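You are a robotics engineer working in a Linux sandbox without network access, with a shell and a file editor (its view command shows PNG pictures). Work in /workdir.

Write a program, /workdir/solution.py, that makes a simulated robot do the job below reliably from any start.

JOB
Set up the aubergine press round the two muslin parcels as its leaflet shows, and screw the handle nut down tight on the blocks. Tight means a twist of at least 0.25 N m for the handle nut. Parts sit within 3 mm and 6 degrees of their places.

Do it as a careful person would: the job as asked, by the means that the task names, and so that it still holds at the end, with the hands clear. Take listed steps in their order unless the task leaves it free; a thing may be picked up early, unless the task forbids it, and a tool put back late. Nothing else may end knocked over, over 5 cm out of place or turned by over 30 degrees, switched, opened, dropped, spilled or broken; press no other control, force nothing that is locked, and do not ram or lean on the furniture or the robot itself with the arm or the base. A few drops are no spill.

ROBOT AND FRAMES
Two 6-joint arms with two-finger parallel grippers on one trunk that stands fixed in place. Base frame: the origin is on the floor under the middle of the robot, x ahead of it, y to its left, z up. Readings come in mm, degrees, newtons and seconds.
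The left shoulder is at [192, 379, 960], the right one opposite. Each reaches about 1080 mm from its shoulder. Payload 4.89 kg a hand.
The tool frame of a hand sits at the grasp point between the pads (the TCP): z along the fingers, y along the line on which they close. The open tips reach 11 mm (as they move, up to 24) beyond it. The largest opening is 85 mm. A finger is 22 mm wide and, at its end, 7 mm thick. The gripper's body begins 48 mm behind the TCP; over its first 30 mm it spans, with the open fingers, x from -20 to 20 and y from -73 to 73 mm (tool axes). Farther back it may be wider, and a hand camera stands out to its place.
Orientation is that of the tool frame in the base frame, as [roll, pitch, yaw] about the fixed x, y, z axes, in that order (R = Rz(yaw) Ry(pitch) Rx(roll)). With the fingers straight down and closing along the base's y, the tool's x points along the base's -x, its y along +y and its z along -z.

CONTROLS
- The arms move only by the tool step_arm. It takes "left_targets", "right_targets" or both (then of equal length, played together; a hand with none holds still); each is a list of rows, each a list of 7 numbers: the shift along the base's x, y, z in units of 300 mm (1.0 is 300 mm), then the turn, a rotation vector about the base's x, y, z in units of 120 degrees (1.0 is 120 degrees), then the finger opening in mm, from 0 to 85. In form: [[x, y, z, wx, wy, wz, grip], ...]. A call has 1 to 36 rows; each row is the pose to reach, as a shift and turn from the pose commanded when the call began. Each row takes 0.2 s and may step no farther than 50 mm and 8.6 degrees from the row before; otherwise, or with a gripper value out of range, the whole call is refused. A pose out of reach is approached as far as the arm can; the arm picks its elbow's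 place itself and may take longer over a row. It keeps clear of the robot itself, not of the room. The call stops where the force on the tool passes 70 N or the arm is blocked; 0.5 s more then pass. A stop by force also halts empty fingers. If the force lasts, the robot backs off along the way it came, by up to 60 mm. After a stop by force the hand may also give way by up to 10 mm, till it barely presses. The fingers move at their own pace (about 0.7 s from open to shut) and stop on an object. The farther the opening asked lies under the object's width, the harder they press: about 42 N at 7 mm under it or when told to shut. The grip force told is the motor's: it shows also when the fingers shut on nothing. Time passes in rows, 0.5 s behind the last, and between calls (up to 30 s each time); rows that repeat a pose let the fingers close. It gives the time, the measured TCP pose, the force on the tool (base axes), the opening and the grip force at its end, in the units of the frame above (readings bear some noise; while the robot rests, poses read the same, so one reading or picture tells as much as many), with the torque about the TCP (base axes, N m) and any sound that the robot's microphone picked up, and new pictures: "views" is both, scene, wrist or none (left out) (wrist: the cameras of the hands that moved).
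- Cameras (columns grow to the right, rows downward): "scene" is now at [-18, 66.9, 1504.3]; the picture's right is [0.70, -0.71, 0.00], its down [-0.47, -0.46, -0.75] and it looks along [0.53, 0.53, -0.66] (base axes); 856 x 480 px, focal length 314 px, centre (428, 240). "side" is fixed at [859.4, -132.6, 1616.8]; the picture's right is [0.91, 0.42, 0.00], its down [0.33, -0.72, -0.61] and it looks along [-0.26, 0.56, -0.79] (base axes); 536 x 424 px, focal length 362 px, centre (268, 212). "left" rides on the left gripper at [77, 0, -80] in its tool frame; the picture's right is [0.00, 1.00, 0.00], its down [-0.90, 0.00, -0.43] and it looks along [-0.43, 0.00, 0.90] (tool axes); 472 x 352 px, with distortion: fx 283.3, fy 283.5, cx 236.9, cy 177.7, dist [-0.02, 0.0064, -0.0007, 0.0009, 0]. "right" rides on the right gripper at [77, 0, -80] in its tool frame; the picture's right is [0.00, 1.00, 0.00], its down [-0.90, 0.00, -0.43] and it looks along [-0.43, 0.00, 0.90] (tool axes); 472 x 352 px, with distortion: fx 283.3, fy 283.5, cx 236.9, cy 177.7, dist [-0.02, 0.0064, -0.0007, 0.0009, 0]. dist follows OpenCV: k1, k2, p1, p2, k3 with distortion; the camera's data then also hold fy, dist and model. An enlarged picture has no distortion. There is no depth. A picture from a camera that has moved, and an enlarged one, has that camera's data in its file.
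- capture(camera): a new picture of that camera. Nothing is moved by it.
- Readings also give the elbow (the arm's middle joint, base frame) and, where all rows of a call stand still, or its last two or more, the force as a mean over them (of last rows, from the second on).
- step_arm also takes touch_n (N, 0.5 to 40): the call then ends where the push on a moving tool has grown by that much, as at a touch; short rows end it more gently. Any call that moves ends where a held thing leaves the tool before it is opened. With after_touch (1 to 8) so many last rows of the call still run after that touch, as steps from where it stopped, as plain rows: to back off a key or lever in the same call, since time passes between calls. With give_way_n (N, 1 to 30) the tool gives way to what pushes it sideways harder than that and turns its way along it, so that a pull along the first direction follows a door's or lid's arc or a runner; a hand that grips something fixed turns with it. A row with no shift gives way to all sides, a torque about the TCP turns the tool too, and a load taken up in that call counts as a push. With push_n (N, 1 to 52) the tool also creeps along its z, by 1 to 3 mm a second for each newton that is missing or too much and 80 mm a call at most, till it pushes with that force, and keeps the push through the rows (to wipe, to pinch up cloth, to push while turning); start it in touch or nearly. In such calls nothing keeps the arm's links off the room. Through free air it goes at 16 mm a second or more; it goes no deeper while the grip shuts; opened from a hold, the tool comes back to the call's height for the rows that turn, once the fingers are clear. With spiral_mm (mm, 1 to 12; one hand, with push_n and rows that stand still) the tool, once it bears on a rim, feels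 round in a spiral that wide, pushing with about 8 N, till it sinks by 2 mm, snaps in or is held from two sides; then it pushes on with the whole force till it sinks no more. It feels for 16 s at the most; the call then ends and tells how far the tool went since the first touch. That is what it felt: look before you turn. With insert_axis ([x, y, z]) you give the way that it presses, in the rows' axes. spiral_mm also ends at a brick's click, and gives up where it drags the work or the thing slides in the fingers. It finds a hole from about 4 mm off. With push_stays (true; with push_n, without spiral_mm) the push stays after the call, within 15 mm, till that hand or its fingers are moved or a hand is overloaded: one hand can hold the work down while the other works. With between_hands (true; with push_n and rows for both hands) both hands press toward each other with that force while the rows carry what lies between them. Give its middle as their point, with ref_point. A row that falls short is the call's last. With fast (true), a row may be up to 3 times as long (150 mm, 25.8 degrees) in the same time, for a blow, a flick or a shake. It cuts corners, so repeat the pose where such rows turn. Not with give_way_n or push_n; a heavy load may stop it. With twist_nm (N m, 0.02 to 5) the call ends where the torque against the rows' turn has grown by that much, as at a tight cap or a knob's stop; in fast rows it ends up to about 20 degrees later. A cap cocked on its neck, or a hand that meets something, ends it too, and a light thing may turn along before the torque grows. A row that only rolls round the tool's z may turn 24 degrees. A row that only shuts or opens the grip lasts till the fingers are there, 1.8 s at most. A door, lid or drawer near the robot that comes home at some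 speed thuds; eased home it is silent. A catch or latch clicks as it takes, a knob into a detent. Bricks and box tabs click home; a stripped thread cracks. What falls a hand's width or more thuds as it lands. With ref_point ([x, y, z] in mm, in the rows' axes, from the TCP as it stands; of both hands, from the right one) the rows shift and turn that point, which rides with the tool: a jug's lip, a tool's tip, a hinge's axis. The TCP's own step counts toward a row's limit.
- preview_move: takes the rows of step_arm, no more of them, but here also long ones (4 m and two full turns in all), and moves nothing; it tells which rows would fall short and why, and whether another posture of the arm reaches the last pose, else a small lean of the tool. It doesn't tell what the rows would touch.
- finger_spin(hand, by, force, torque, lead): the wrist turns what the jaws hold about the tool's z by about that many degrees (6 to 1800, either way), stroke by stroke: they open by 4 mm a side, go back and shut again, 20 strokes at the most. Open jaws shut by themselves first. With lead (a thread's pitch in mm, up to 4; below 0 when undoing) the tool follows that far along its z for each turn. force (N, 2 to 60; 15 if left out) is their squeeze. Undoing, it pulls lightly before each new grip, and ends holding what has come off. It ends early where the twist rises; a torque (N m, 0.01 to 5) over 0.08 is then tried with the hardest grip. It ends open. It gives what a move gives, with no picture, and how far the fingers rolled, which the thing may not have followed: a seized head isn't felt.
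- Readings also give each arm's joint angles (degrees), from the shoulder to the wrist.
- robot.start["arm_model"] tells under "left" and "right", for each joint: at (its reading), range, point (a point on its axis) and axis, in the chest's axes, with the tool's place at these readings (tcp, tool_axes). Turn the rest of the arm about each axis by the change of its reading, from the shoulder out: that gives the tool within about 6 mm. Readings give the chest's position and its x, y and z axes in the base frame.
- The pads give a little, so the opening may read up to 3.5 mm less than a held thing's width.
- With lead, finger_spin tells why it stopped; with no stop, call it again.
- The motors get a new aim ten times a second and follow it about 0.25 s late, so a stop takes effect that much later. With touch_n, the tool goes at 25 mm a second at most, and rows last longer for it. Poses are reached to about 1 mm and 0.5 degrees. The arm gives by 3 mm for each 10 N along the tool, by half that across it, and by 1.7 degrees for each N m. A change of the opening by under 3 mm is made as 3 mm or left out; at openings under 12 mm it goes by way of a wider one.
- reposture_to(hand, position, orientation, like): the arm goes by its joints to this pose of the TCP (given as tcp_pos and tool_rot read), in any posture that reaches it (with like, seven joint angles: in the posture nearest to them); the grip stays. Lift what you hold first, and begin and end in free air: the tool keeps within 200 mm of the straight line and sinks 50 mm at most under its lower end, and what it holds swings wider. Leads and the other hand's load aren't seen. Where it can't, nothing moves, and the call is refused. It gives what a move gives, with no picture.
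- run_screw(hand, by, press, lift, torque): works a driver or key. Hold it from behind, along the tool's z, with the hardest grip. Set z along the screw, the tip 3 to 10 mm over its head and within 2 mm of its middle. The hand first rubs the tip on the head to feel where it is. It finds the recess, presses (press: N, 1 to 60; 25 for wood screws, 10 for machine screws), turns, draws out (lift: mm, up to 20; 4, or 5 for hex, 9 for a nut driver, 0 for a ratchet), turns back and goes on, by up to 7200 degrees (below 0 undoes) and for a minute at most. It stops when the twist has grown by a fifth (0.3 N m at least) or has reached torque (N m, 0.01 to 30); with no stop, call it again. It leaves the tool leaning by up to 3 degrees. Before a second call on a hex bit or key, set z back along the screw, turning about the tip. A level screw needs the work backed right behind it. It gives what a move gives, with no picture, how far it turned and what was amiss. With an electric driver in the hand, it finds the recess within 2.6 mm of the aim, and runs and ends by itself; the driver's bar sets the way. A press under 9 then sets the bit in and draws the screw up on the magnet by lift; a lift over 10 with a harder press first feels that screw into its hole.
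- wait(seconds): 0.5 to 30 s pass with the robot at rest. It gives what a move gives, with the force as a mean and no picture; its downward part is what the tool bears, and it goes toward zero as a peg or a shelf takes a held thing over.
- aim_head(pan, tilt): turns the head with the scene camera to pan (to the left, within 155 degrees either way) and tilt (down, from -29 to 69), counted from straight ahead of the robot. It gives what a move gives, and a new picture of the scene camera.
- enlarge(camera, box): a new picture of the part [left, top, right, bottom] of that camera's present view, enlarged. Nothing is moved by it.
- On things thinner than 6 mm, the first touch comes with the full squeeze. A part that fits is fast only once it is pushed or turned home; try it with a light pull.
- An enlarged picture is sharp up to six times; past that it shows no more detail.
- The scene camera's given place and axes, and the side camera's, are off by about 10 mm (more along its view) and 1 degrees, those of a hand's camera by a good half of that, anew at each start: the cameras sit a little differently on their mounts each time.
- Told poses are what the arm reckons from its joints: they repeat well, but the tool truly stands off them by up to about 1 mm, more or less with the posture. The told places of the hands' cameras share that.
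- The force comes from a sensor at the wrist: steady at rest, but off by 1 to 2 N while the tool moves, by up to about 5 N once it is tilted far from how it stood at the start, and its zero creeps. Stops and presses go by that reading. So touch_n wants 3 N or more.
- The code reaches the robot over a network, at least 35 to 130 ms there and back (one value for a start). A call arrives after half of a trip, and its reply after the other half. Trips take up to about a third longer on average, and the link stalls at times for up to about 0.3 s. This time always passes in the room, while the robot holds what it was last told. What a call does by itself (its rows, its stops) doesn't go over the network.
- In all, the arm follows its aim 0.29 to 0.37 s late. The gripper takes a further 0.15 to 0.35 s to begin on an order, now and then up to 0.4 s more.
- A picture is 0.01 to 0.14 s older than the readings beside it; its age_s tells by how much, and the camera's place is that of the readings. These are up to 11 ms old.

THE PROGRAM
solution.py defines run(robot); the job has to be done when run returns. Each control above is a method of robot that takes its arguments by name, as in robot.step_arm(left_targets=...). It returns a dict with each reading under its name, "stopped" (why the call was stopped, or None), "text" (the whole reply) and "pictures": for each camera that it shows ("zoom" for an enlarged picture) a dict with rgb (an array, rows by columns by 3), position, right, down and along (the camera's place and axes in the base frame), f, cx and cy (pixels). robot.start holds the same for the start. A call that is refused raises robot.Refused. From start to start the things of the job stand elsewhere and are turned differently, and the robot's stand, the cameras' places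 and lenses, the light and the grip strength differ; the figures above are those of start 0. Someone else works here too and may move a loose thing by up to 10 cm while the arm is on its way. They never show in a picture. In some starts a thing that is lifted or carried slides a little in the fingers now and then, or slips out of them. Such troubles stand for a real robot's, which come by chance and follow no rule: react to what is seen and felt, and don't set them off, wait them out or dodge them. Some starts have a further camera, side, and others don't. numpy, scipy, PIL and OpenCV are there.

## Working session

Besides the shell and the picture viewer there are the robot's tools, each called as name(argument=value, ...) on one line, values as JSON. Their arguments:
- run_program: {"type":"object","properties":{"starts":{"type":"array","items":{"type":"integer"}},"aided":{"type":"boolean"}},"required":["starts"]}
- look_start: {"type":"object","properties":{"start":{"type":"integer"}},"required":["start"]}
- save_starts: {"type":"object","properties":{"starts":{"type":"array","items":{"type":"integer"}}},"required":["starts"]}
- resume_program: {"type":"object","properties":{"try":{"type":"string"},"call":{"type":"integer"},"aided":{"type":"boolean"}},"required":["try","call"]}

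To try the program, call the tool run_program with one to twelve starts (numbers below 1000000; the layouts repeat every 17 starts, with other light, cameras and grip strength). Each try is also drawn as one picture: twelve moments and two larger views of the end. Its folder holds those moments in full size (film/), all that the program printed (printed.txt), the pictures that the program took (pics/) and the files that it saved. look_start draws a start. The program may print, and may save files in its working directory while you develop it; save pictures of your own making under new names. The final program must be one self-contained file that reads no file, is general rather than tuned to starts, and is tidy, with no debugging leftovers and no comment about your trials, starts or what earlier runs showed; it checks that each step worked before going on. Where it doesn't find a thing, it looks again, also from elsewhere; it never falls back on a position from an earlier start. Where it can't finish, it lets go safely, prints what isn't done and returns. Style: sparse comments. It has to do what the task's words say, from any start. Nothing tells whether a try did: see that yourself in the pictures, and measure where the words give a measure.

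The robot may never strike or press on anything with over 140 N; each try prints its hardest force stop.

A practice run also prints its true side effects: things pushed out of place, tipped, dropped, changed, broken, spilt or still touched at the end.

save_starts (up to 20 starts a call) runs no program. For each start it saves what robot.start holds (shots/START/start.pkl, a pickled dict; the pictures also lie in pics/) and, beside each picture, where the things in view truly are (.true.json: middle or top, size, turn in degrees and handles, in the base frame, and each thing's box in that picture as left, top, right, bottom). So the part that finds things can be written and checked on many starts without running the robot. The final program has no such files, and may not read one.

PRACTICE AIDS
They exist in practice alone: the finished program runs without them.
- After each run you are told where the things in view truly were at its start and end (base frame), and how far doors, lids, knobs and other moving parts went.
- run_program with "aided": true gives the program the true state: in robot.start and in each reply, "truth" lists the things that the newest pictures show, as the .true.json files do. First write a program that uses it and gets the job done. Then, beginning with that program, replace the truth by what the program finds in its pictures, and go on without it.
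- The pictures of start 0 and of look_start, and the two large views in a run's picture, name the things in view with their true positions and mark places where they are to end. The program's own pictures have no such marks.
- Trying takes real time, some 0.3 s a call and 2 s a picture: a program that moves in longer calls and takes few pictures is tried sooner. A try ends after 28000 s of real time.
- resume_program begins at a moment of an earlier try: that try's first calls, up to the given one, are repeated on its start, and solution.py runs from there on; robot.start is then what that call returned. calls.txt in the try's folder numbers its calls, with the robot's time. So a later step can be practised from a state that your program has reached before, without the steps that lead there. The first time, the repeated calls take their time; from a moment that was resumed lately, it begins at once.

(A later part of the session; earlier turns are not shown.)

```bash
cd /workdir; ls; ls runs | tail -20; wc -l src/*.py; cat dev/build.sh; cat dev/rec.py; cat dev/res.sh
```

```text
dev
k0.py
m0.png
m1.png
pics
runs
shots
solution.py
src
start0
tr.py
034_start43
034_start44
034_start45
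035_start35
036_start35
037_start35
038_start35
039_start35
040_start46
040_start47
040_start48
040_start49
040_start50
040_start51
040_start52
040_start53
040_start54
040_start55
040_start56
040_start57
   307 src/a_shapes.py
   204 src/b_vision.py
   286 src/c_search.py
   217 src/d_arm.py
   336 src/e_grasps.py
   898 src/f_job.py
  2248 total
#!/bin/bash
# build.sh [extra test file]
cd /workdir; cat src/[a-y]_*.py > dev/sol.py; cat dev/sol.py $1 > solution.py


import pickle, time as _time
from PIL import Image
class Rec:
    """Dev wrapper: records pictures."""
    def __init__(s,r): s.r=r; s.Refused=r.Refused; s.start=r.start; s.pics=[]; s.tag=''; s.last=r.start; s.n=0; s.logs=[]; s.k=0; s.calls=[]; s.t0=_time.time()
    def __getattr__(s,k):
        f=getattr(s.r,k)
        def g(**kw):
            s.n+=1
            if _time.time()-s.t0>CAP: raise TimeoutError('dev cap')
            o=f(**kw)
            if 'left_tcp_pos' in o: s.last=o
            s.calls.append((s.n,k,kw,{a:b for a,b in o.items() if a not in('pictures','truth')}))
            if o.get('truth'): s.truth=o['truth']
            if o.get('stopped') and 'as much as was asked' not in o['stopped']: log('  STOP',o['stopped'][:150])
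            if k not in('capture','enlarge'):
                snd=[l for l in o['text'].split('\n') if 'sound' in l.lower() or 'heard' in l.lower()]
                if snd: log('  SOUND',*snd)
            else:
                c=kw['camera']; s.pics.append(dict(pic=list(o['pictures'].values())[0],cam=c,tag=s.tag,n=s.n,wide=k=='capture' and c in HANDS,truth=o.get('truth'),w=s.last.get(c+'_gripper_width')))
            return o
        return g
    def save(s,**extra):
        pickle.dump(dict(pics=s.pics,logs=s.logs,calls=s.calls,**extra),open('rec.pkl','wb'))
np.set_printoptions(precision=2,suppress=True,linewidth=200)
def pl(b): return '%s(%.1f,%.1f,%.1f|%.1f lean %.1f)'%(b.shape.name,*b.middle,heading(b.pose[:,0]),lean(b.pose))
SH={s.name:s for s in (PAN,ROOM,LEAFLET,STAVE,HOOP,PARCEL,BOARD,BLOCK,NUT)}
def pk(b): return b and (b.shape.name,b.pose.copy())
def unpk(t): return t and Body(SH[t[0]],t[1])
def draw(v,bodies,k=1,col=(0,255,0)):
    im=cv2.resize(v.rgb.astype(np.uint8),None,fx=k,fy=k,interpolation=cv2.INTER_CUBIC)
    for b in bodies:
        e=moved_edges(b.pose,b.shape.edges); e=e[facing(e,v.pose[:3,3])[0]]
        e=e[v.shows(e[:,:3],[o for o in bodies if o.shape is not LEAFLET])]
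        for u in (v.project(e[:,:3])[0]+.5)*k-.5: cv2.circle(im,(int(u[0]*16),int(u[1]*16)),9,col,-1,cv2.LINE_AA,4)
    return im
REC=None
def log(tag,*a,view=None,bodies=()):
    o=[pl(x) if isinstance(x,Body) else '%.2f'%x if isinstance(x,(float,np.floating)) else x[:24] if isinstance(x,str) and x.startswith('stopped in row') and tag!='  STOP' else x for x in a]
    with open('log.txt','a') as f: print('%4d %4.0fs'%(REC.n,REC.last['time']),tag,*o,file=f)
    if view is not None:
        REC.logs.append(dict(tag=tag,n=REC.n,pic=len(REC.pics)-1,bodies=[pk(b) for b in bodies]))
        Image.fromarray(draw(view,bodies)).save('v%04d_%s.jpg'%(REC.n,tag.split()[0]),quality=92)
def checkpoint(J):
    pickle.dump(dict(n=REC.n,start={x:REC.start[x] for x in REC.start if x!='truth'},pan=pk(J.pan),fixtures=[pk(b) for b in J.fixtures],loose=[pk(b) for b in J.loose],built={k:pk(b) for k,b in J.built.items()},
        arms=[(a.mount,a.cast,a.calibrated,a.opening) for a in J.arms],st={a:getattr(J,a) for a in('frame','surveyed','refuted','doubts')},homes=[pk(b) for b in J.homes],trays={TRAYS.index(k):b.pose for k,b in J.trays.items()},
        views=[(p['pic'],p['cam'],p['w']) for p in REC.pics if p.get('wide')][-9:]),open('ck%04d.pkl'%REC.n,'wb'))
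    log('=== ck',len(J.built))
    if len(J.built)>=STOP: raise StopIteration
def restore(robot,path):
    global REC
    D=pickle.load(open(path,'rb'))
    REC=Rec(robot); REC.start=D['start']; REC.n=D['n']; J=Job(REC); REC.last=D['start']
    J.pan=unpk(D['pan']); J.fixtures=[unpk(b) for b in D.get('fixtures') or [D['leaflet']]]; J.loose=[unpk(b) for b in D['loose']]; J.built={k:unpk(b) for k,b in D['built'].items()}
    J.__dict__.update(D['st']); J.homes=[unpk(b) for b in D.get('homes') or [t for t in D['loose'] if t[0]!='stave']]
    r=REC.wait(seconds=0.5)
    for a,t in zip(J.arms,D['arms']): a.mount,a.cast,a.calibrated,a.opening=t; a.read(r)
    A={a.name:a for a in J.arms}
    J.views=[View(p,A[c].mount,w,A[c].cast) for p,c,w in D['views']]
    REC.pics=[dict(pic=p,cam=c,w=w,wide=True,n=0,tag='',truth=None) for p,c,w in D['views']]
    J.trays={TRAYS[k]:Body(TRAYS[k],p) for k,p in D.get('trays',{}).items()}
    if J.views and not J.trays: J.find_trays(J.views)
    if J.frame is not None:
        for a,o in zip(J.arms,J.arms[::-1]): o.neighbour=[Body(PARKED_ARM,J.parking(a))]
    return J
def judge(T):
    p=[t for t in T if 'pan' in t['name']]
    if not p: return 'no pan'
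    P=at(*p[0]['centre'][:2],TABLE,p[0]['yaw'])@shift(0,8.5,0); o={}
    S=[t['centre'][:2] for t in T if 'stave' in t['name'] and norm(t['centre'][:2]-P[:2,3])<58]
    if len(S)==8: P[:2,3]=np.mean(S,0)
    N={'muslin parcel':(PARCEL,(0,25.7,26)),'basket stave':(STAVE,(0,0,50)),'steel hoop':(HOOP,(0,0,8.7)),'half board':(BOARD,(0,26.6,13)),'pressing block':(BLOCK,(0,0,12)),'handle nut':(NUT,(0,0,18.25))}
    for t in T:
        if t['name'] in N:
            sh,c=N[t['name']]; G=[P@g for s in STEPS if s.shape is sh for g in s.places]
            if sh is PARCEL: G=[g@shift(0,-1.6,0) for g in G]
            if sh is NUT: G=[P@shift(z=NUT_SEAT)]
            d=min(norm(apply(g,c)-t['centre']) for g in G)
            a=0 if sh in ROUND else min(abs(wrap(heading(g[:,0])-t['yaw'],sh.period)) for g in G if norm(apply(g,c)-t['centre'])<d+.1)
            o.setdefault(sh.name[:6],[]).append('%.1f/%.0f'%(d,max(a,min(t['tilt'],180-t['tilt']))))
    return '; '.join('%s x%d %.1f/%d'%(k,len(v),max(float(x.split('/')[0]) for x in v),max(int(x.split('/')[1]) for x in v)) for k,v in o.items())
def drive(J):
    import traceback
    try:
        t=J.work()
        try:
            a=min(J.ready,key=lambda a:norm((a.pose-J.pan.pose)[:3,3])); a.rise(60); REC.truth=None; v=a.look(apply(J.pan.pose,prism(arc(100),0,150))); log('end',view=v,bodies=[J.pan,*J.built.values()])
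            if REC.truth: print(judge(REC.truth)); log('JUDGE',judge(REC.truth))
        except Exception as e: print('judge',repr(e))
        J.finish()
        print('tight' if J.tight else 'NOT DONE %s'%t,J.faults(),len(J.built),'t=%.0f'%REC.last['time'],[l.split('TROUBLE')[1].strip()[:44] for l in open('log.txt') if 'TROUBLE' in l])
    except StopIteration: print('reached',len(J.built),[l.split('TROUBLE')[1].strip()[:44] for l in open('log.txt') if 'TROUBLE' in l])
    except Exception: print(traceback.format_exc()[-900:])
    finally: REC.save(arms={a.name:(a.mount,a.cast) for a in J.arms})
def run(robot):
    global REC
    if RESUME: return drive(restore(robot,RESUME))
    REC=Rec(robot); drive(Job(REC))
RESUME=None; CAP=3300; STOP=99
#!/bin/bash
# res.sh RUN CALL [hook]: build a solution that resumes from a checkpoint
cd /workdir/dev; (cat rec.py $3; echo "RESUME='/workdir/runs/$1/ck$(printf %04d $2).pkl'") > t_all.py; ./build.sh dev/t_all.py; ls /workdir/runs/$1/ck$(printf %04d $2).pkl
```

```bash
cd /workdir; cat src/f_job.py
```

```text
# ---------------------------------------------------------------- the bench

class Bench:
    """Knows where things are, and looks for them."""

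    def __init__(self, robot):
        self.robot = robot
        self.arms = [Arm(robot, name) for name in HANDS]
        self.pan = self.frame = None
        self.fixtures, self.trays, self.loose, self.built = [], {}, [], {}
        self.views, self.homes, self.refuted, self.searched = [], [], [], False

    def things(self, *without):
        return [body for body in (self.pan, *self.loose, *self.built.values()) if body and body not in without]

    def obstacles(self, *without):
        return [*self.things(*without), *self.fixtures, *self.trays.values()]

    def missing(self, shape):
        return KIT[shape].count - sum(body.shape is shape for body in self.things())

    def in_press(self, body):
        return body.heights[0] > TRAY + 3 and norm((body.middle - self.pan.middle)[:2]) < 90

    @property
    def ready(self):
        return [arm for arm in self.arms if arm.calibrated]

    def parking(self, arm):
        """A pose near an arm's shoulder, as far from the pan as the room allows."""
        places = [shift(*arm.shoulder[:2]) @ turn(z=bearing) @ shift(470, 0, 1080) @ DOWN for bearing in range(-25, 26, 5)]
        places = [place for place in places if arm.clearance(place, self.fixtures, 85) > 25] or places
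        pan = np.zeros(3) if self.pan is None else self.pan.middle
        return max(places, key=lambda p: arm.side * np.cross(pan - arm.shoulder, p[:3, 3] - arm.shoulder)[2])

    def park(self, arm):
        place, other = self.parking(arm), self.arms[arm is self.arms[0]]
        if norm((place - arm.pose)[:3, 3]) > 60:
            arm.travel(place, self.obstacles() + other.bulk)
        other.neighbour = [Body(PARKED_ARM, arm.pose)]

    def employ(self, arm):
        for other in self.arms:
            if other is not arm:
                self.park(other)

    def head_views(self):
        yield View(self.robot.start["pictures"]["scene"])
        for arm in self.arms:
            self.park(arm)
        for pan in (0, 40, -40):
            yield View(self.robot.aim_head(pan=pan, tilt=40)["pictures"]["scene"])
        if "side" in self.robot.start["pictures"]:
            yield View(self.robot.capture(camera="side")["pictures"]["side"])

    def find_press(self, first=0):
        for view in islice(self.head_views(), first, None):
            centre = spot_pan(view, (750, 0), 750)
            table = None if centre is None else spot_table(view, centre)
            if table is not None:
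                self.pan, self.frame = Body(PAN, at(*centre, TABLE)), table
                # Till the leaflet is measured, the arms keep out of all the room that it might take.
                self.fixtures = [Body(ROOM, table)] + [Body(LEAFLET, table @ shift(x, 185)) for x in (-60, 60)]
                return
        raise Trouble("the pan on its table isn't in sight")

    def calibrate(self, arm):
        """Finds the hand camera's mount and the pan from six views of it."""
        poses = []
        for distance, *aim in ((250, 0, 0), (330, 10, 22), (330, 10, -22), (250, 0, 0), (380, -14, 0), (300, 14, 0)):
            options = arm.viewpoints(self.pan.pose[:3, 3] + 25 * UP, distance, self.obstacles(), aim)
            options = [p for p in options if (p @ CAMERA)[2, 2] < -0.72]
            if options:
                poses.append(max(options, key=lambda p: -0.01 * lean(p) + min(
                    [2.0] + [norm(p[:3, :3] - q[:3, :3]) for q in poses])))
        if len(poses) < 5:
            return
        self.employ(arm)
        sightings = []
        for pose in 3 * sorted(poses, key=lambda p: arm.posture(p).roll):
            arm.travel(pose, self.obstacles(), opening=85)
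            view = arm.look(apply(self.pan.pose, prism(arc(115), 0, 30)))
            pan = sight_pan(view, self.pan.pose[:2, 3])
            if pan is None:
                centre = spot_pan(arm.look(), self.pan.pose[:2, 3], 250)
                self.pan.pose = self.pan.pose if centre is None else at(*centre, TABLE)
                continue
            self.pan.pose = at(*pan.pose[:2, 3], TABLE)
            sightings = [*sightings, (view, pan)][-len(poses):]
            result = solve_mount(sightings) if len(sightings) == len(poses) else None
            if result is not None:
                (arm.mount, self.pan.pose), arm.cast, arm.calibrated = result, table_colour(sightings), True
                log("cal", arm.name, untwist(arm.mount), self.pan)
                return

    def views_of(self, spot, points=None):
        """Three views of a spot on the table from different sides, enlarged to the points if there are any."""
        target, views = np.r_[spot[:2], TABLE + 50], []
        arm = min(self.ready, key=lambda a: norm(a.shoulder - target))
        self.employ(arm)
        options = arm.viewpoints(target, 400, self.obstacles(), (8, 0)) or arm.viewpoints(target, 520, self.obstacles(), (8, 0))
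        outward = np.sign(apply(inv(self.frame), target)[0]) or 1
        for x, y in ((-95, -160), (105, -90), (5, 80))[:len(options)]:
            eye, now = target + self.frame[:3, :3] @ (outward * x, y, 0), arm.posture(arm.pose, 5)
            costs = [norm((p @ CAMERA)[:2, 3] - eye[:2]) + 0.4 * abs(arm.posture(p).roll - (now.roll if now else 0))
                     for p in options]
            arm.travel(options.pop(np.argmin(costs)), self.obstacles(), opening=85)
            views.append(arm.look(points))
        if points is None:
            self.views = (self.views + views)[-9:]
        return views

    def on_table(self, body, views):
        x, y, _ = apply(inv(self.frame), body.middle)
        showing = sum(view.shows(body.middle[None], self.fixtures)[0] for view in views)
        return abs(x) < HALF_WIDTH and y > -FRONT - 15 and showing > 1 and min(map(body.gap, self.fixtures)) > -10

    def resting(self, views, spot, shapes, fallen):
        """Candidates for the missing parts of these shapes that rest level round a spot."""
        for shape in filter(self.missing, shapes):
            for rest in KIT[shape].rests[:None if fallen else 1]:
                for body in search(shape, views, spot, 280, rest=rest, count=KIT[shape].count + 3):
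                    if self.on_table(body, views):
                        fit(body, views, on_level(body, height=3), windows=(3, 2, 1.5))
                        merit = likeness(body, views) / KIT[shape].sure
                        settle(body, views, self.things())
                        yield merit, body

    def borne(self, body):
        """Whether the table or other things lie under a body on all sides of its middle."""
        points = apply(body.pose, body.shape.points)
        touching = (points[:, 2] < TRAY + 14) | np.any([other.distance(points) < 8 for other in self.obstacles()], axis=0)
        return ((points[touching] - body.middle)[:, :2] @ arc(1, 8).T > -6).any(0).all()

    def slanted(self, views, spot, half):
        """Candidates for the missing parts that lie anyhow round a spot."""
        for shape in filter(self.missing, KIT):
            for body in tumble(shape, views, spot, half, self.obstacles()):
                fit(body, views, anyhow(body), self.things(), (3, 2, 1.5))
                if self.on_table(body, views) and self.borne(body):
                    yield likeness(body, views, self.things()) / max(KIT[shape].sure, 0.36), body

    def examine(self, body):
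        """Measures a candidate from close by, at whatever slant it lies; None if it isn't there."""
        views, others = self.views_of(body.middle, body.middle + prism(arc(body.shape.radius + 12), 0, 0)), self.things()
        if len(views) < 2:
            return None
        tries = [Body(body.shape, body.pose), *tumble(body.shape, views, body.middle, 80, self.obstacles())]
        sure, seen = best_fit([other for other in tries if norm(other.middle - body.middle) < 45], views, anyhow, others)
        held, level = best_fit([Body(body.shape, body.pose)], views, lambda b: on_level(b, height=1), others)
        log("examine", body, held, seen, sure, likeness(seen, views, others), view=views[0], bodies=[seen])
        seen = level if held > sure - 0.04 else seen
        if seen.shape is PARCEL:
            turn_right_side_up(seen, views)
        sure = np.median([support(seen, [view], others) for view in views])
        if sure > 0.6 and likeness(seen, views, others) > KIT[body.shape].sure and self.distinct(seen, views):
            return seen
        return None

    def distinct(self, body, views):
        """Whether a candidate is more than a known part that lies at its place or in line with it."""
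        core = apply(body.pose, body.shape.core)
        shares = [view.shows(2 * core - view.pose[:3, 3], self.loose).mean() for view in views]
        return body.overlap(self.things()) < 0.25 and (not views or np.median(shares) > 0.3)

    def adopt(self, candidates, views=()):
        """Takes the best candidates for loose parts; with the views that they come from, only after a close look."""
        misses = 0
        for merit, body in sorted(candidates, key=lambda candidate: -candidate[0]):
            doubted = sum(norm(body.middle - spot) < 30 for spot in self.refuted) > 1
            if merit > 1 and self.missing(body.shape) and self.distinct(body, views) and not doubted:
                seen = self.examine(body) if views else body
                if seen is not None:
                    self.loose.append(seen)
                    log("found", seen, merit)
                else:
                    self.refuted.append(body.middle)
                    misses += 1
                    if misses == 2:
                        return

    def survey(self):
        spots = apply(self.frame, [(-265, 25, 0), (265, 25, 0)])
        sights = [self.views_of(spot) for spot in spots]
        leaflet = spot_leaflet(self.views, self.frame) if self.views else None
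        log("leaflet", None if leaflet is None else untwist(inv(self.frame) @ leaflet)[[0, 1, 5]])
        if leaflet is not None:
            self.fixtures[1:] = [Body(LEAFLET, leaflet)]
        self.find_trays(self.views)
        for spot, views, shapes in zip(spots, sights, ((STAVE, HOOP), (PARCEL, BOARD, BLOCK, NUT))):
            for fallen in (False, True) if views else ():
                self.adopt(self.resting(views, spot, shapes, fallen))
        self.homes = [Body(body.shape, body.pose) for body in self.loose if body.shape is not STAVE and lean(body.pose) < 5]

    def find_trays(self, views):
        for shape, x in zip(TRAYS, (-265, 265)):
            near = self.trays[shape].pose if shape in self.trays else self.frame @ shift(x, 25)
            showing = [view for view in views if view.frames(apply(near, shape.edges[:, :3])).mean() > 0.65]
            tray = spot_tray(shape, showing, near, self.things()) if len(showing) > 1 else None
            if tray is not None:
                log("tray", untwist(inv(near) @ tray.pose)[[0, 1, 5]], support(tray, showing, self.things()))
                self.trays[shape] = tray

    def look_round(self, spot):
        """Looks afresh at everything round a spot."""
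        views = self.views_of(spot)
        if not views:
            return
        self.find_trays(views)
        if norm((self.pan.middle - spot)[:2]) < 180:
            self.find_pan(views)
            self.review()
        for body in [body for body in self.loose if not self.in_press(body)]:
            corners = apply(body.pose, body.shape.corners)
            showing = [v for v in views if v.frames(corners).all() and v.shows(corners, self.obstacles(body)).mean() > 0.6]
            if norm((body.middle - spot)[:2]) < 230 and len(showing) > 1 and support(body, showing, self.things(body)) < 0.4:
                self.loose.remove(body)
                log("gone", body)
        self.adopt(self.resting(views, spot, KIT, True), views)
        self.adopt(self.slanted(views, spot, 210), views)

    def seek(self, near):
        """Searches the table, from near a spot outward, until no part is missing."""
        spots = apply(self.frame, [(-265, 25, 0), (265, 25, 0), (0, -40, 0), (-330, 200, 0), (330, 200, 0),
                                   (-450, -40, 0), (450, -40, 0)])
        for spot in sorted(spots, key=lambda spot: norm((spot - near)[:2])):
            if any(map(self.missing, KIT)) and not self.searched:
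                self.look_round(spot)
        self.searched = any(map(self.missing, KIT))

    def find_pan(self, views):
        def merit(pan):
            built = [Body(b.shape, pan.pose @ inv(self.pan.pose) @ b.pose) for b in self.built.values()]
            fit(pan, views, on_level(pan), built, (3, 2, 1.5, 1))
            spout = np.mean([is_red(v, apply(pan.pose, box(-6, 6, -99, -92, 22, 23))) for v in views])
            return support(pan, views, built) + 0.1 * spout
        guesses = [self.pan, *search(PAN, views, self.pan.middle, 150, TABLE, count=2)]
        pans = [Body(PAN, guess.pose @ turn(z=yaw)) for guess in guesses for yaw in range(0, 360, 45)]
        best, pan = max(((merit(pan), pan) for pan in pans), key=lambda option: option[0])
        log("find_pan", pan, best, view=views[0], bodies=[pan])
        if best > 0.45:
            self.move_press(pan.pose)

    def move_press(self, pose):
        for body in list(filter(self.in_press, self.things(self.pan))):
            body.pose = pose @ inv(self.pan.pose) @ body.pose
        self.pan.pose = pose

    def measure_pan(self, views, held=()):
        """Measures the pan's place anew; False if too little of it shows there."""
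        others = [*filter(self.in_press, self.things(self.pan)), *held]
        tries = [Body(PAN, shift(*offset) @ self.pan.pose) for offset in [(0, 0), *arc(3.5, 6)]]
        sure, pan = best_fit(tries, views, lambda body: on_level(body, 2, 1), others, (2, 1.5, 1, 0.8), 0.25)
        log("pan", untwist(inv(self.pan.pose) @ pan.pose)[[0, 1, 5]], sure, view=views[0], bodies=[pan] + others)
        if sure < 0.45:
            return False
        self.move_press(pan.pose)
        return True

    def check_press(self, view, held=()):
        """Makes sure of the press's place; where little of the pan shows, the parts in it vouch for it."""
        if not self.measure_pan([view], held):
            if sum(support(body, [view], [*self.things(body), *held]) > 0.6 for body in self.built.values()) < 2:
                raise Lost(self.pan)

    def places(self, k):
        return [self.pan.pose @ place for place in STEPS[k].places]

    def sight_in_press(self, shape, views):
        """Forgets the parts of a shape in the press, and gives those that the views show there.

        While a part is missing it may hide others, so those already set are kept.
        """
        doubted = self.loose if any(map(self.missing, KIT)) else self.things()
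        known = [body for body in doubted if body.shape is shape and self.in_press(body)]
< truncated lines 278-602 >
...nd_load(arm)))
        arm.lower(raised(goal @ inv(arm.load.pose), -8 - arm.slid), 50, slow=20, touch=5)
        log("set_down", untwist(inv(goal) @ arm.held.pose), arm.force, arm.stopped)
        height = arm.held.pose[2, 3] - goal[2, 3]
        if not arm.gripping or height > 7 and not anyhow:
            raise Trouble("the part didn't come down on the table")
        body = self.let_go(arm)
        body.pose = shift(*(body.pose - goal)[:2, 3]) @ goal
        if abs(height) < 3 and goal[2, 2] > 0.999:
            self.loose.append(body)
        else:
            self.doubts.append(body.middle)

    def look_at_press(self, arm, clear=True):
        """Checks the pan and, while it hangs clear of its seat, the held part."""
        view = arm.look(np.vstack([apply(self.pan.pose, prism(arc(95), 0, 30)), self.around_load(arm)]))
        if clear or not arm.gripping:
            self.check_hold(arm, view, self.things())
        self.check_press(view, held=[arm.held])
        return view

    def put(self, arm, k, goal):
        """Seats the held part as step k asks and lets go of it."""
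        shape, entry, place = STEPS[k].shape, KIT[STEPS[k].shape].entry, inv(self.pan.pose) @ goal
        outward = self.pan.pose[:3, :2] @ apply(place, shape.middle)[:2]
        outward *= entry.outward / max(norm(outward), 1)

        def target():
            return self.pan.pose @ place @ inv(arm.load.pose)

        hovers = [shift(*outward * share) @ raised(target(), entry.hover) for share in (1, 0.7, 0.4, 0.2)]
        arm.travel(next((pose for pose in hovers if arm.posture(pose, 14.0)), hovers[-1]), self.obstacles())
        for attempt in range(3):
            self.look_at_press(arm)
            if arm.clearance(target(), self.obstacles(), arm.width + 3) < -2:
                raise Trouble(f"the {shape.name} lies badly in the fingers")
            arm.lower(raised(target(), 0 if entry.drop else -2.5 - arm.slid), entry.straight, 18 if shape in (STAVE, NUT) else 8)
            log("set", untwist(inv(target()) @ arm.pose), arm.force, arm.torque, arm.stopped)
            if attempt and shape in (STAVE, NUT) and arm.gripping and (arm.pose - target())[2, 3] > entry.sag:
                arm.feel_in()
                log("spiral", untwist(inv(target()) @ arm.pose), arm.force, arm.stopped)
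            if entry.drop and arm.stopped:
                arm.rise(0.8)
            view, body = self.look_at_press(arm, False), arm.held
            height = misfit(body, [self.pan.pose @ place])[0][2]
            down = height < entry.sag + 1.8 * attempt * (shape is BLOCK)
            if down and not entry.drop:
                body.pose = raised(body.pose, -height)
                if shape is not STAVE:
                    fit(body, [view], on_level(body, 0.5, 0.5), self.things(), (2, 1.5, 1, 0.8))
                arm.load.pose = inv(arm.pose) @ body.pose
            offset, angle = misfit(body, [self.pan.pose @ place])
            log("seat", offset, angle, "height", height, support(body, [view], self.things()), view=view, bodies=[body])
            if down and (shape is STAVE or norm(offset[:2]) < 1.5 + 0.4 * attempt and angle < 3.5):
                self.built[k] = Body(shape, raised(self.let_go(arm).pose, -entry.drop))
                return self.inspect(arm, k)
            if arm.slid > 5 and not down:
                break
            arm.rise(6 if down else 12)
        raise Trouble(f"the {shape.name} doesn't go into its place", self.pan.middle)

    def inspect(self, arm, k):
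        """Checks the part just set, and the others of its kind."""
        view, right = arm.look(apply(self.pan.pose, prism(arc(90), 0, 110))), True
        self.check_press(view)
        for j, body in self.built.items():
            if body.shape is STEPS[k].shape:
                goals, others = self.places(j), self.things(body)
                poses = [body.pose, min(goals, key=lambda goal: norm(goal - body.pose))]
                poses += [body.pose @ turn(z=yaw) for yaw in (-4, 4) if body.shape is PARCEL]
                tries = [Body(body.shape, pose) for pose in poses]
                sure, seen = best_fit(tries, [view], lambda b: on_level(b, yaw=2, height=0.3, tilt=0.5), others)
                log("placed" if j == k else "  other", j, *misfit(seen, goals), sure, *["WRONG"][:int(disorder(seen, goals) > 1)], view=view if j == k else None, bodies=[seen])
                if j == k or sure > 0.7:
                    body.pose = seen.pose
                    right = right and sure > 0.5 and disorder(seen, goals) < 1
        if not right:
            raise Trouble(f"a {STEPS[k].shape.name} seems to sit wrong", self.pan.middle)
        self.start_afresh()

    def bend_over(self, pan):
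        """How far the better arm's elbow is still bent with its hand over the spindle."""
        postures = [arm.posture(pan @ at(0, 0, NUT_START + 28, yaw) @ HUB_GRASP.pose, 1.0)
                    for arm in self.ready for yaw in (0, 180)]
        return max((posture.bend for posture in postures if posture), default=0)

    def fetch_press(self):
        """Brings the press within the arms' reach."""
        move = max(self.press_moves(), default=None,
                   key=lambda move: min(self.bend_over(move @ self.pan.pose), 38) - norm(move[:2, 3]) / 20)
        if move is None or not self.carry_press(move):
            raise Trouble("the press is out of reach")

    def carry_press(self, move):
        """Lifts the press by its spindle and shifts it; False if no hand gets there."""
        plan = best_plan(self.ready, self.pan, [move @ self.pan.pose], self.obstacles(self.pan), self.shunned)
        if plan is None:
            return False
        arm = plan.arm
        self.employ(arm)
        arm.travel(raised(self.pan.pose @ plan.grasp.pose, 50), self.obstacles(), opening=40)
        self.check_press(arm.look(apply(self.pan.pose, prism(arc(95), 0, 100))))
        grip = self.pan.pose @ plan.grasp.pose
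        arm.lower(grip, 40)
        arm.grip(3)
        log("fetch", move[:2, 3], arm.width, arm.force, arm.stopped)
        if not arm.gripping or abs(arm.width - plan.grasp.width) > 3:
            arm.grip(40)
            raise Lost(self.pan)
        arm.move(raised(grip, 14), length=4)
        log("lift", arm.width, arm.force, arm.stopped)
        arm.move(move @ raised(grip, 14), length=5, touch_n=15)
        arm.lower(raised(arm.pose, -20), 20, slow=20, touch=8)
        log("fetched", untwist(inv(move @ grip) @ arm.pose), arm.force, arm.stopped)
        self.move_press(shift(*(arm.pose - grip)[:2, 3]) @ self.pan.pose)
        arm.grip(40)
        arm.rise(50)
        self.doubts.append(self.pan.middle)
        return True

    def grip_nut(self, arm, nut):
        """Takes the hub between the bar's arms, with the wrist wound back."""
        grasp = HUB_GRASP

        def target():
            return at(*self.pan.pose[:2, 3], nut.pose[2, 3], heading(nut.pose[:, 0])) @ grasp.pose

        for _ in range(2):
            posture = arm.posture(raised(target(), 28), 8.0)
            if posture is None or abs(posture.roll + 75) > 92:
                nut.pose = nut.pose @ turn(z=180)
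        above, now = raised(target(), 28), arm.posture(arm.pose, 5.0)
        if now and posture and norm((arm.pose - above)[:3, 3]) < 8 and lean(arm.pose) < 2:
            arm.roll(arm.posture(above, 8.0).roll - now.roll)
        else:
            arm.travel(above, self.obstacles(), grasp.width + 13)
        view, others = arm.look(apply(self.pan.pose, prism(arc(90), 0, 150))), self.things(nut)
        self.check_press(view)
        tries = [Body(NUT, nut.pose @ turn(z=wrap(yaw, 180))) for yaw in range(0, 180, 10)]
        sure, seen = best_fit(tries, [view], lambda body: on_level(body, 1, 5, 1), others, (3, 1.5, 1))
        log("nut", untwist(inv(nut.pose) @ seen.pose), seen.pose[2, 3] - TABLE, sure, view=view, bodies=[seen])
        if sure < 0.4:
            raise Trouble("the nut isn't seen on the spindle")
        nut.pose = seen.pose
        arm.lower(target(), 24, slow=0)
        if arm.pose[2, 3] > target()[2, 3] + 3:
            raise Trouble("the fingers don't get down to the nut's hub")
        arm.grip(grasp.width - 9)
        if not arm.gripping or abs(arm.width - grasp.width) > 3:
            raise Trouble("the fingers have no hold on the nut")

    def pull_tight(self, arm, zero, aim):
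        """Turns on in small steps, till the fingers bear on the bar if need be; True once the twist is at the aim."""
        twists = []
        for _ in range(18):
            arm.play([arm.pose @ turn(z=angle) for angle in (1.5, 3, 3, 3)], twist_nm=0.5)
            twists.append(arm.torque[2] - zero)
            if arm.torque[2] - zero >= aim or arm.stopped:
                break
        log("tight", np.array(twists), aim, arm.width, arm.stopped)
        return arm.torque[2] - zero >= aim

    def screw_down(self):
        nut = self.built[len(STEPS) - 1]
        poses = [at(*nut.pose[:3, 3], yaw) @ HUB_GRASP.pose for yaw in (0, 120, 240)]
        arm = min(self.ready, key=lambda a: min(strain(a, pose, 28) for pose in poses) + self.shunned[a, NUT])
        self.shunned[arm, NUT] += 1
        self.employ(arm)
        for _ in range(30):
            self.grip_nut(arm, nut)
            zero, hold, tight = arm.torque[2], inv(arm.pose) @ nut.pose, False
            if not arm.roll(min(180, 115 - arm.posture(arm.pose, 5.0).roll), 15, push_n=4, twist_nm=0.15):
                tight = self.pull_tight(arm, zero, TWIST_AIMS[min(self.pulls, len(TWIST_AIMS) - 1)])
                self.pulls += 1
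            nut.pose = arm.pose @ hold
            log("turn", nut.pose[2, 3] - TABLE, arm.force, arm.torque, zero, arm.stopped)
            arm.grip(arm.width + 13)
            arm.rise(28)
            if tight:
                if nut.pose[2, 3] - TABLE > NUT_SEAT + 4:
                    raise Trouble("the nut binds above the blocks")
                self.tight = True
                return
        raise Trouble("the nut doesn't come tight")

    def free_hand(self, arm):
        """After a trouble: stands what the hand still holds where it is safe, and lifts the hand."""
        arm.read(self.robot.wait(seconds=0.5))
        if arm.load is None:
            arm.grip(max(arm.opening, arm.width + 10))
        elif not arm.gripping:
            self.doubts.append(arm.held.middle)
            arm.load = None
        if arm.pose[2, 3] < TABLE + 230:
            arm.rise(40)
        if arm.load is not None:
            self.put_aside(arm)

    def put_aside(self, arm):
        """Stands the held part in the open, or else lays it there as flat as the hold allows."""
        shape, hold = arm.load.shape, inv(arm.load.pose)

        def fitting(goals):
            return (goal for goal in goals if strain(arm, goal @ hold, 60) < 5
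                    and min(map(Body(shape, goal).gap, self.obstacles())) > 4
                    and arm.clearance(goal @ hold, self.obstacles(), min(85, arm.width + RELEASE)) > 0)

        def lying():
            bodies = [Body(shape, turn(z=yaw) @ turn(y=tilt) @ DOWN @ arm.load.pose)
                      for tilt in range(-54, 55, 9) for yaw in range(0, 360, 45)]
            places = np.array(self.open_places(shape, shape.radius + 5))
            for body, place in product(sorted(bodies, key=lambda b: round(b.middle[2] - b.heights[0])), places):
                yield shift(*place - (*body.middle[:2], body.heights[0])) @ body.pose

        goals = list(fitting(self.stops(shape))) or list(islice(fitting(lying()), 20))
        if not goals:
            raise Trouble(f"there is no place for the {shape.name}")
        tries = self.shunned[arm, "aside"]
        self.shunned[arm, "aside"] += 1
        self.set_down(arm, goals[5 * tries % len(goals)], tries % 2 == 1)

    def advance(self):
        """Does the next thing that is still to do."""
        todo = [k for k in range(len(STEPS)) if k not in self.built]
        if self.frame is None or not self.ready:
            self.find_press(first=int(self.frame is not None))
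            for arm in self.arms:
                self.calibrate(arm)
            if not self.ready:
                raise Trouble("no hand camera gets a good look at the pan")
        elif not self.surveyed:
            self.survey()
            self.surveyed = True
            self.seek(self.pan.middle)
        elif self.doubts:
            spot = self.doubts.pop()
            self.look_round(spot)
            if not self.doubts:
                self.seek(spot)
        elif len(todo) > 2 and self.bend_over(self.pan.pose) < 27:
            self.fetch_press()
        elif todo:
            self.set_part(todo[0])
        else:
            self.screw_down()

    def work(self):
        """Works until the press is tight or nothing gets it further; gives the last trouble."""
        rounds, trouble = Counter(), None
        while not self.tight and rounds[len(self.built)] < 48 and sum(rounds.values()) < 200:
            rounds[len(self.built)] += 1
            try:
                for arm in self.arms if trouble else ():
                    self.free_hand(arm)
                trouble = None
                checkpoint(self)
                self.advance()
            except (Trouble, self.robot.Refused) as error:
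                trouble = error
                rounds[len(self.built)] += 6 * isinstance(error, DeadEnd)
                log("TROUBLE", str(error)[:200])
                if getattr(error, "spot", None) is not None:
                    self.doubts.append(error.spot)
        return trouble

    def finish(self):
        """Lets go of anything still held, on whatever lies under it, and draws the arms back."""
        for arm in self.arms:
            for action in (self.free_hand, self.put_down_here, self.park):
                try:
                    action(arm)
                except (Trouble, self.robot.Refused) as error:
                    print("While clearing the hands:", error)

    def put_down_here(self, arm):
        if arm.load is not None:
            arm.lower(raised(arm.pose, TABLE - 2 - arm.held.heights[0]), 400, touch=5)
            self.let_go(arm)

    def faults(self):
        """What isn't done."""
        todo = Counter(step.shape.name for k, step in enumerate(STEPS) if k not in self.built)
        faults = [f"{count} x {name} not set" for name, count in todo.items()]
        faults += [f"a {body.shape.name} seems to sit off its place" for k, body in self.built.items()
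                   if body.shape is not NUT and disorder(body, self.places(k)) > 1.15]
        return faults + ["the nut isn't tight"] * (not self.tight)


def run(robot):
    job = Job(robot)
    trouble = job.work()
    job.finish()
    faults = job.faults()
    if faults:
        print("Not done:", "; ".join(faults) + ".", *([f"The last trouble: {trouble}."] if trouble else []))
    else:
        print("The press is set up and its nut is tight.")
```

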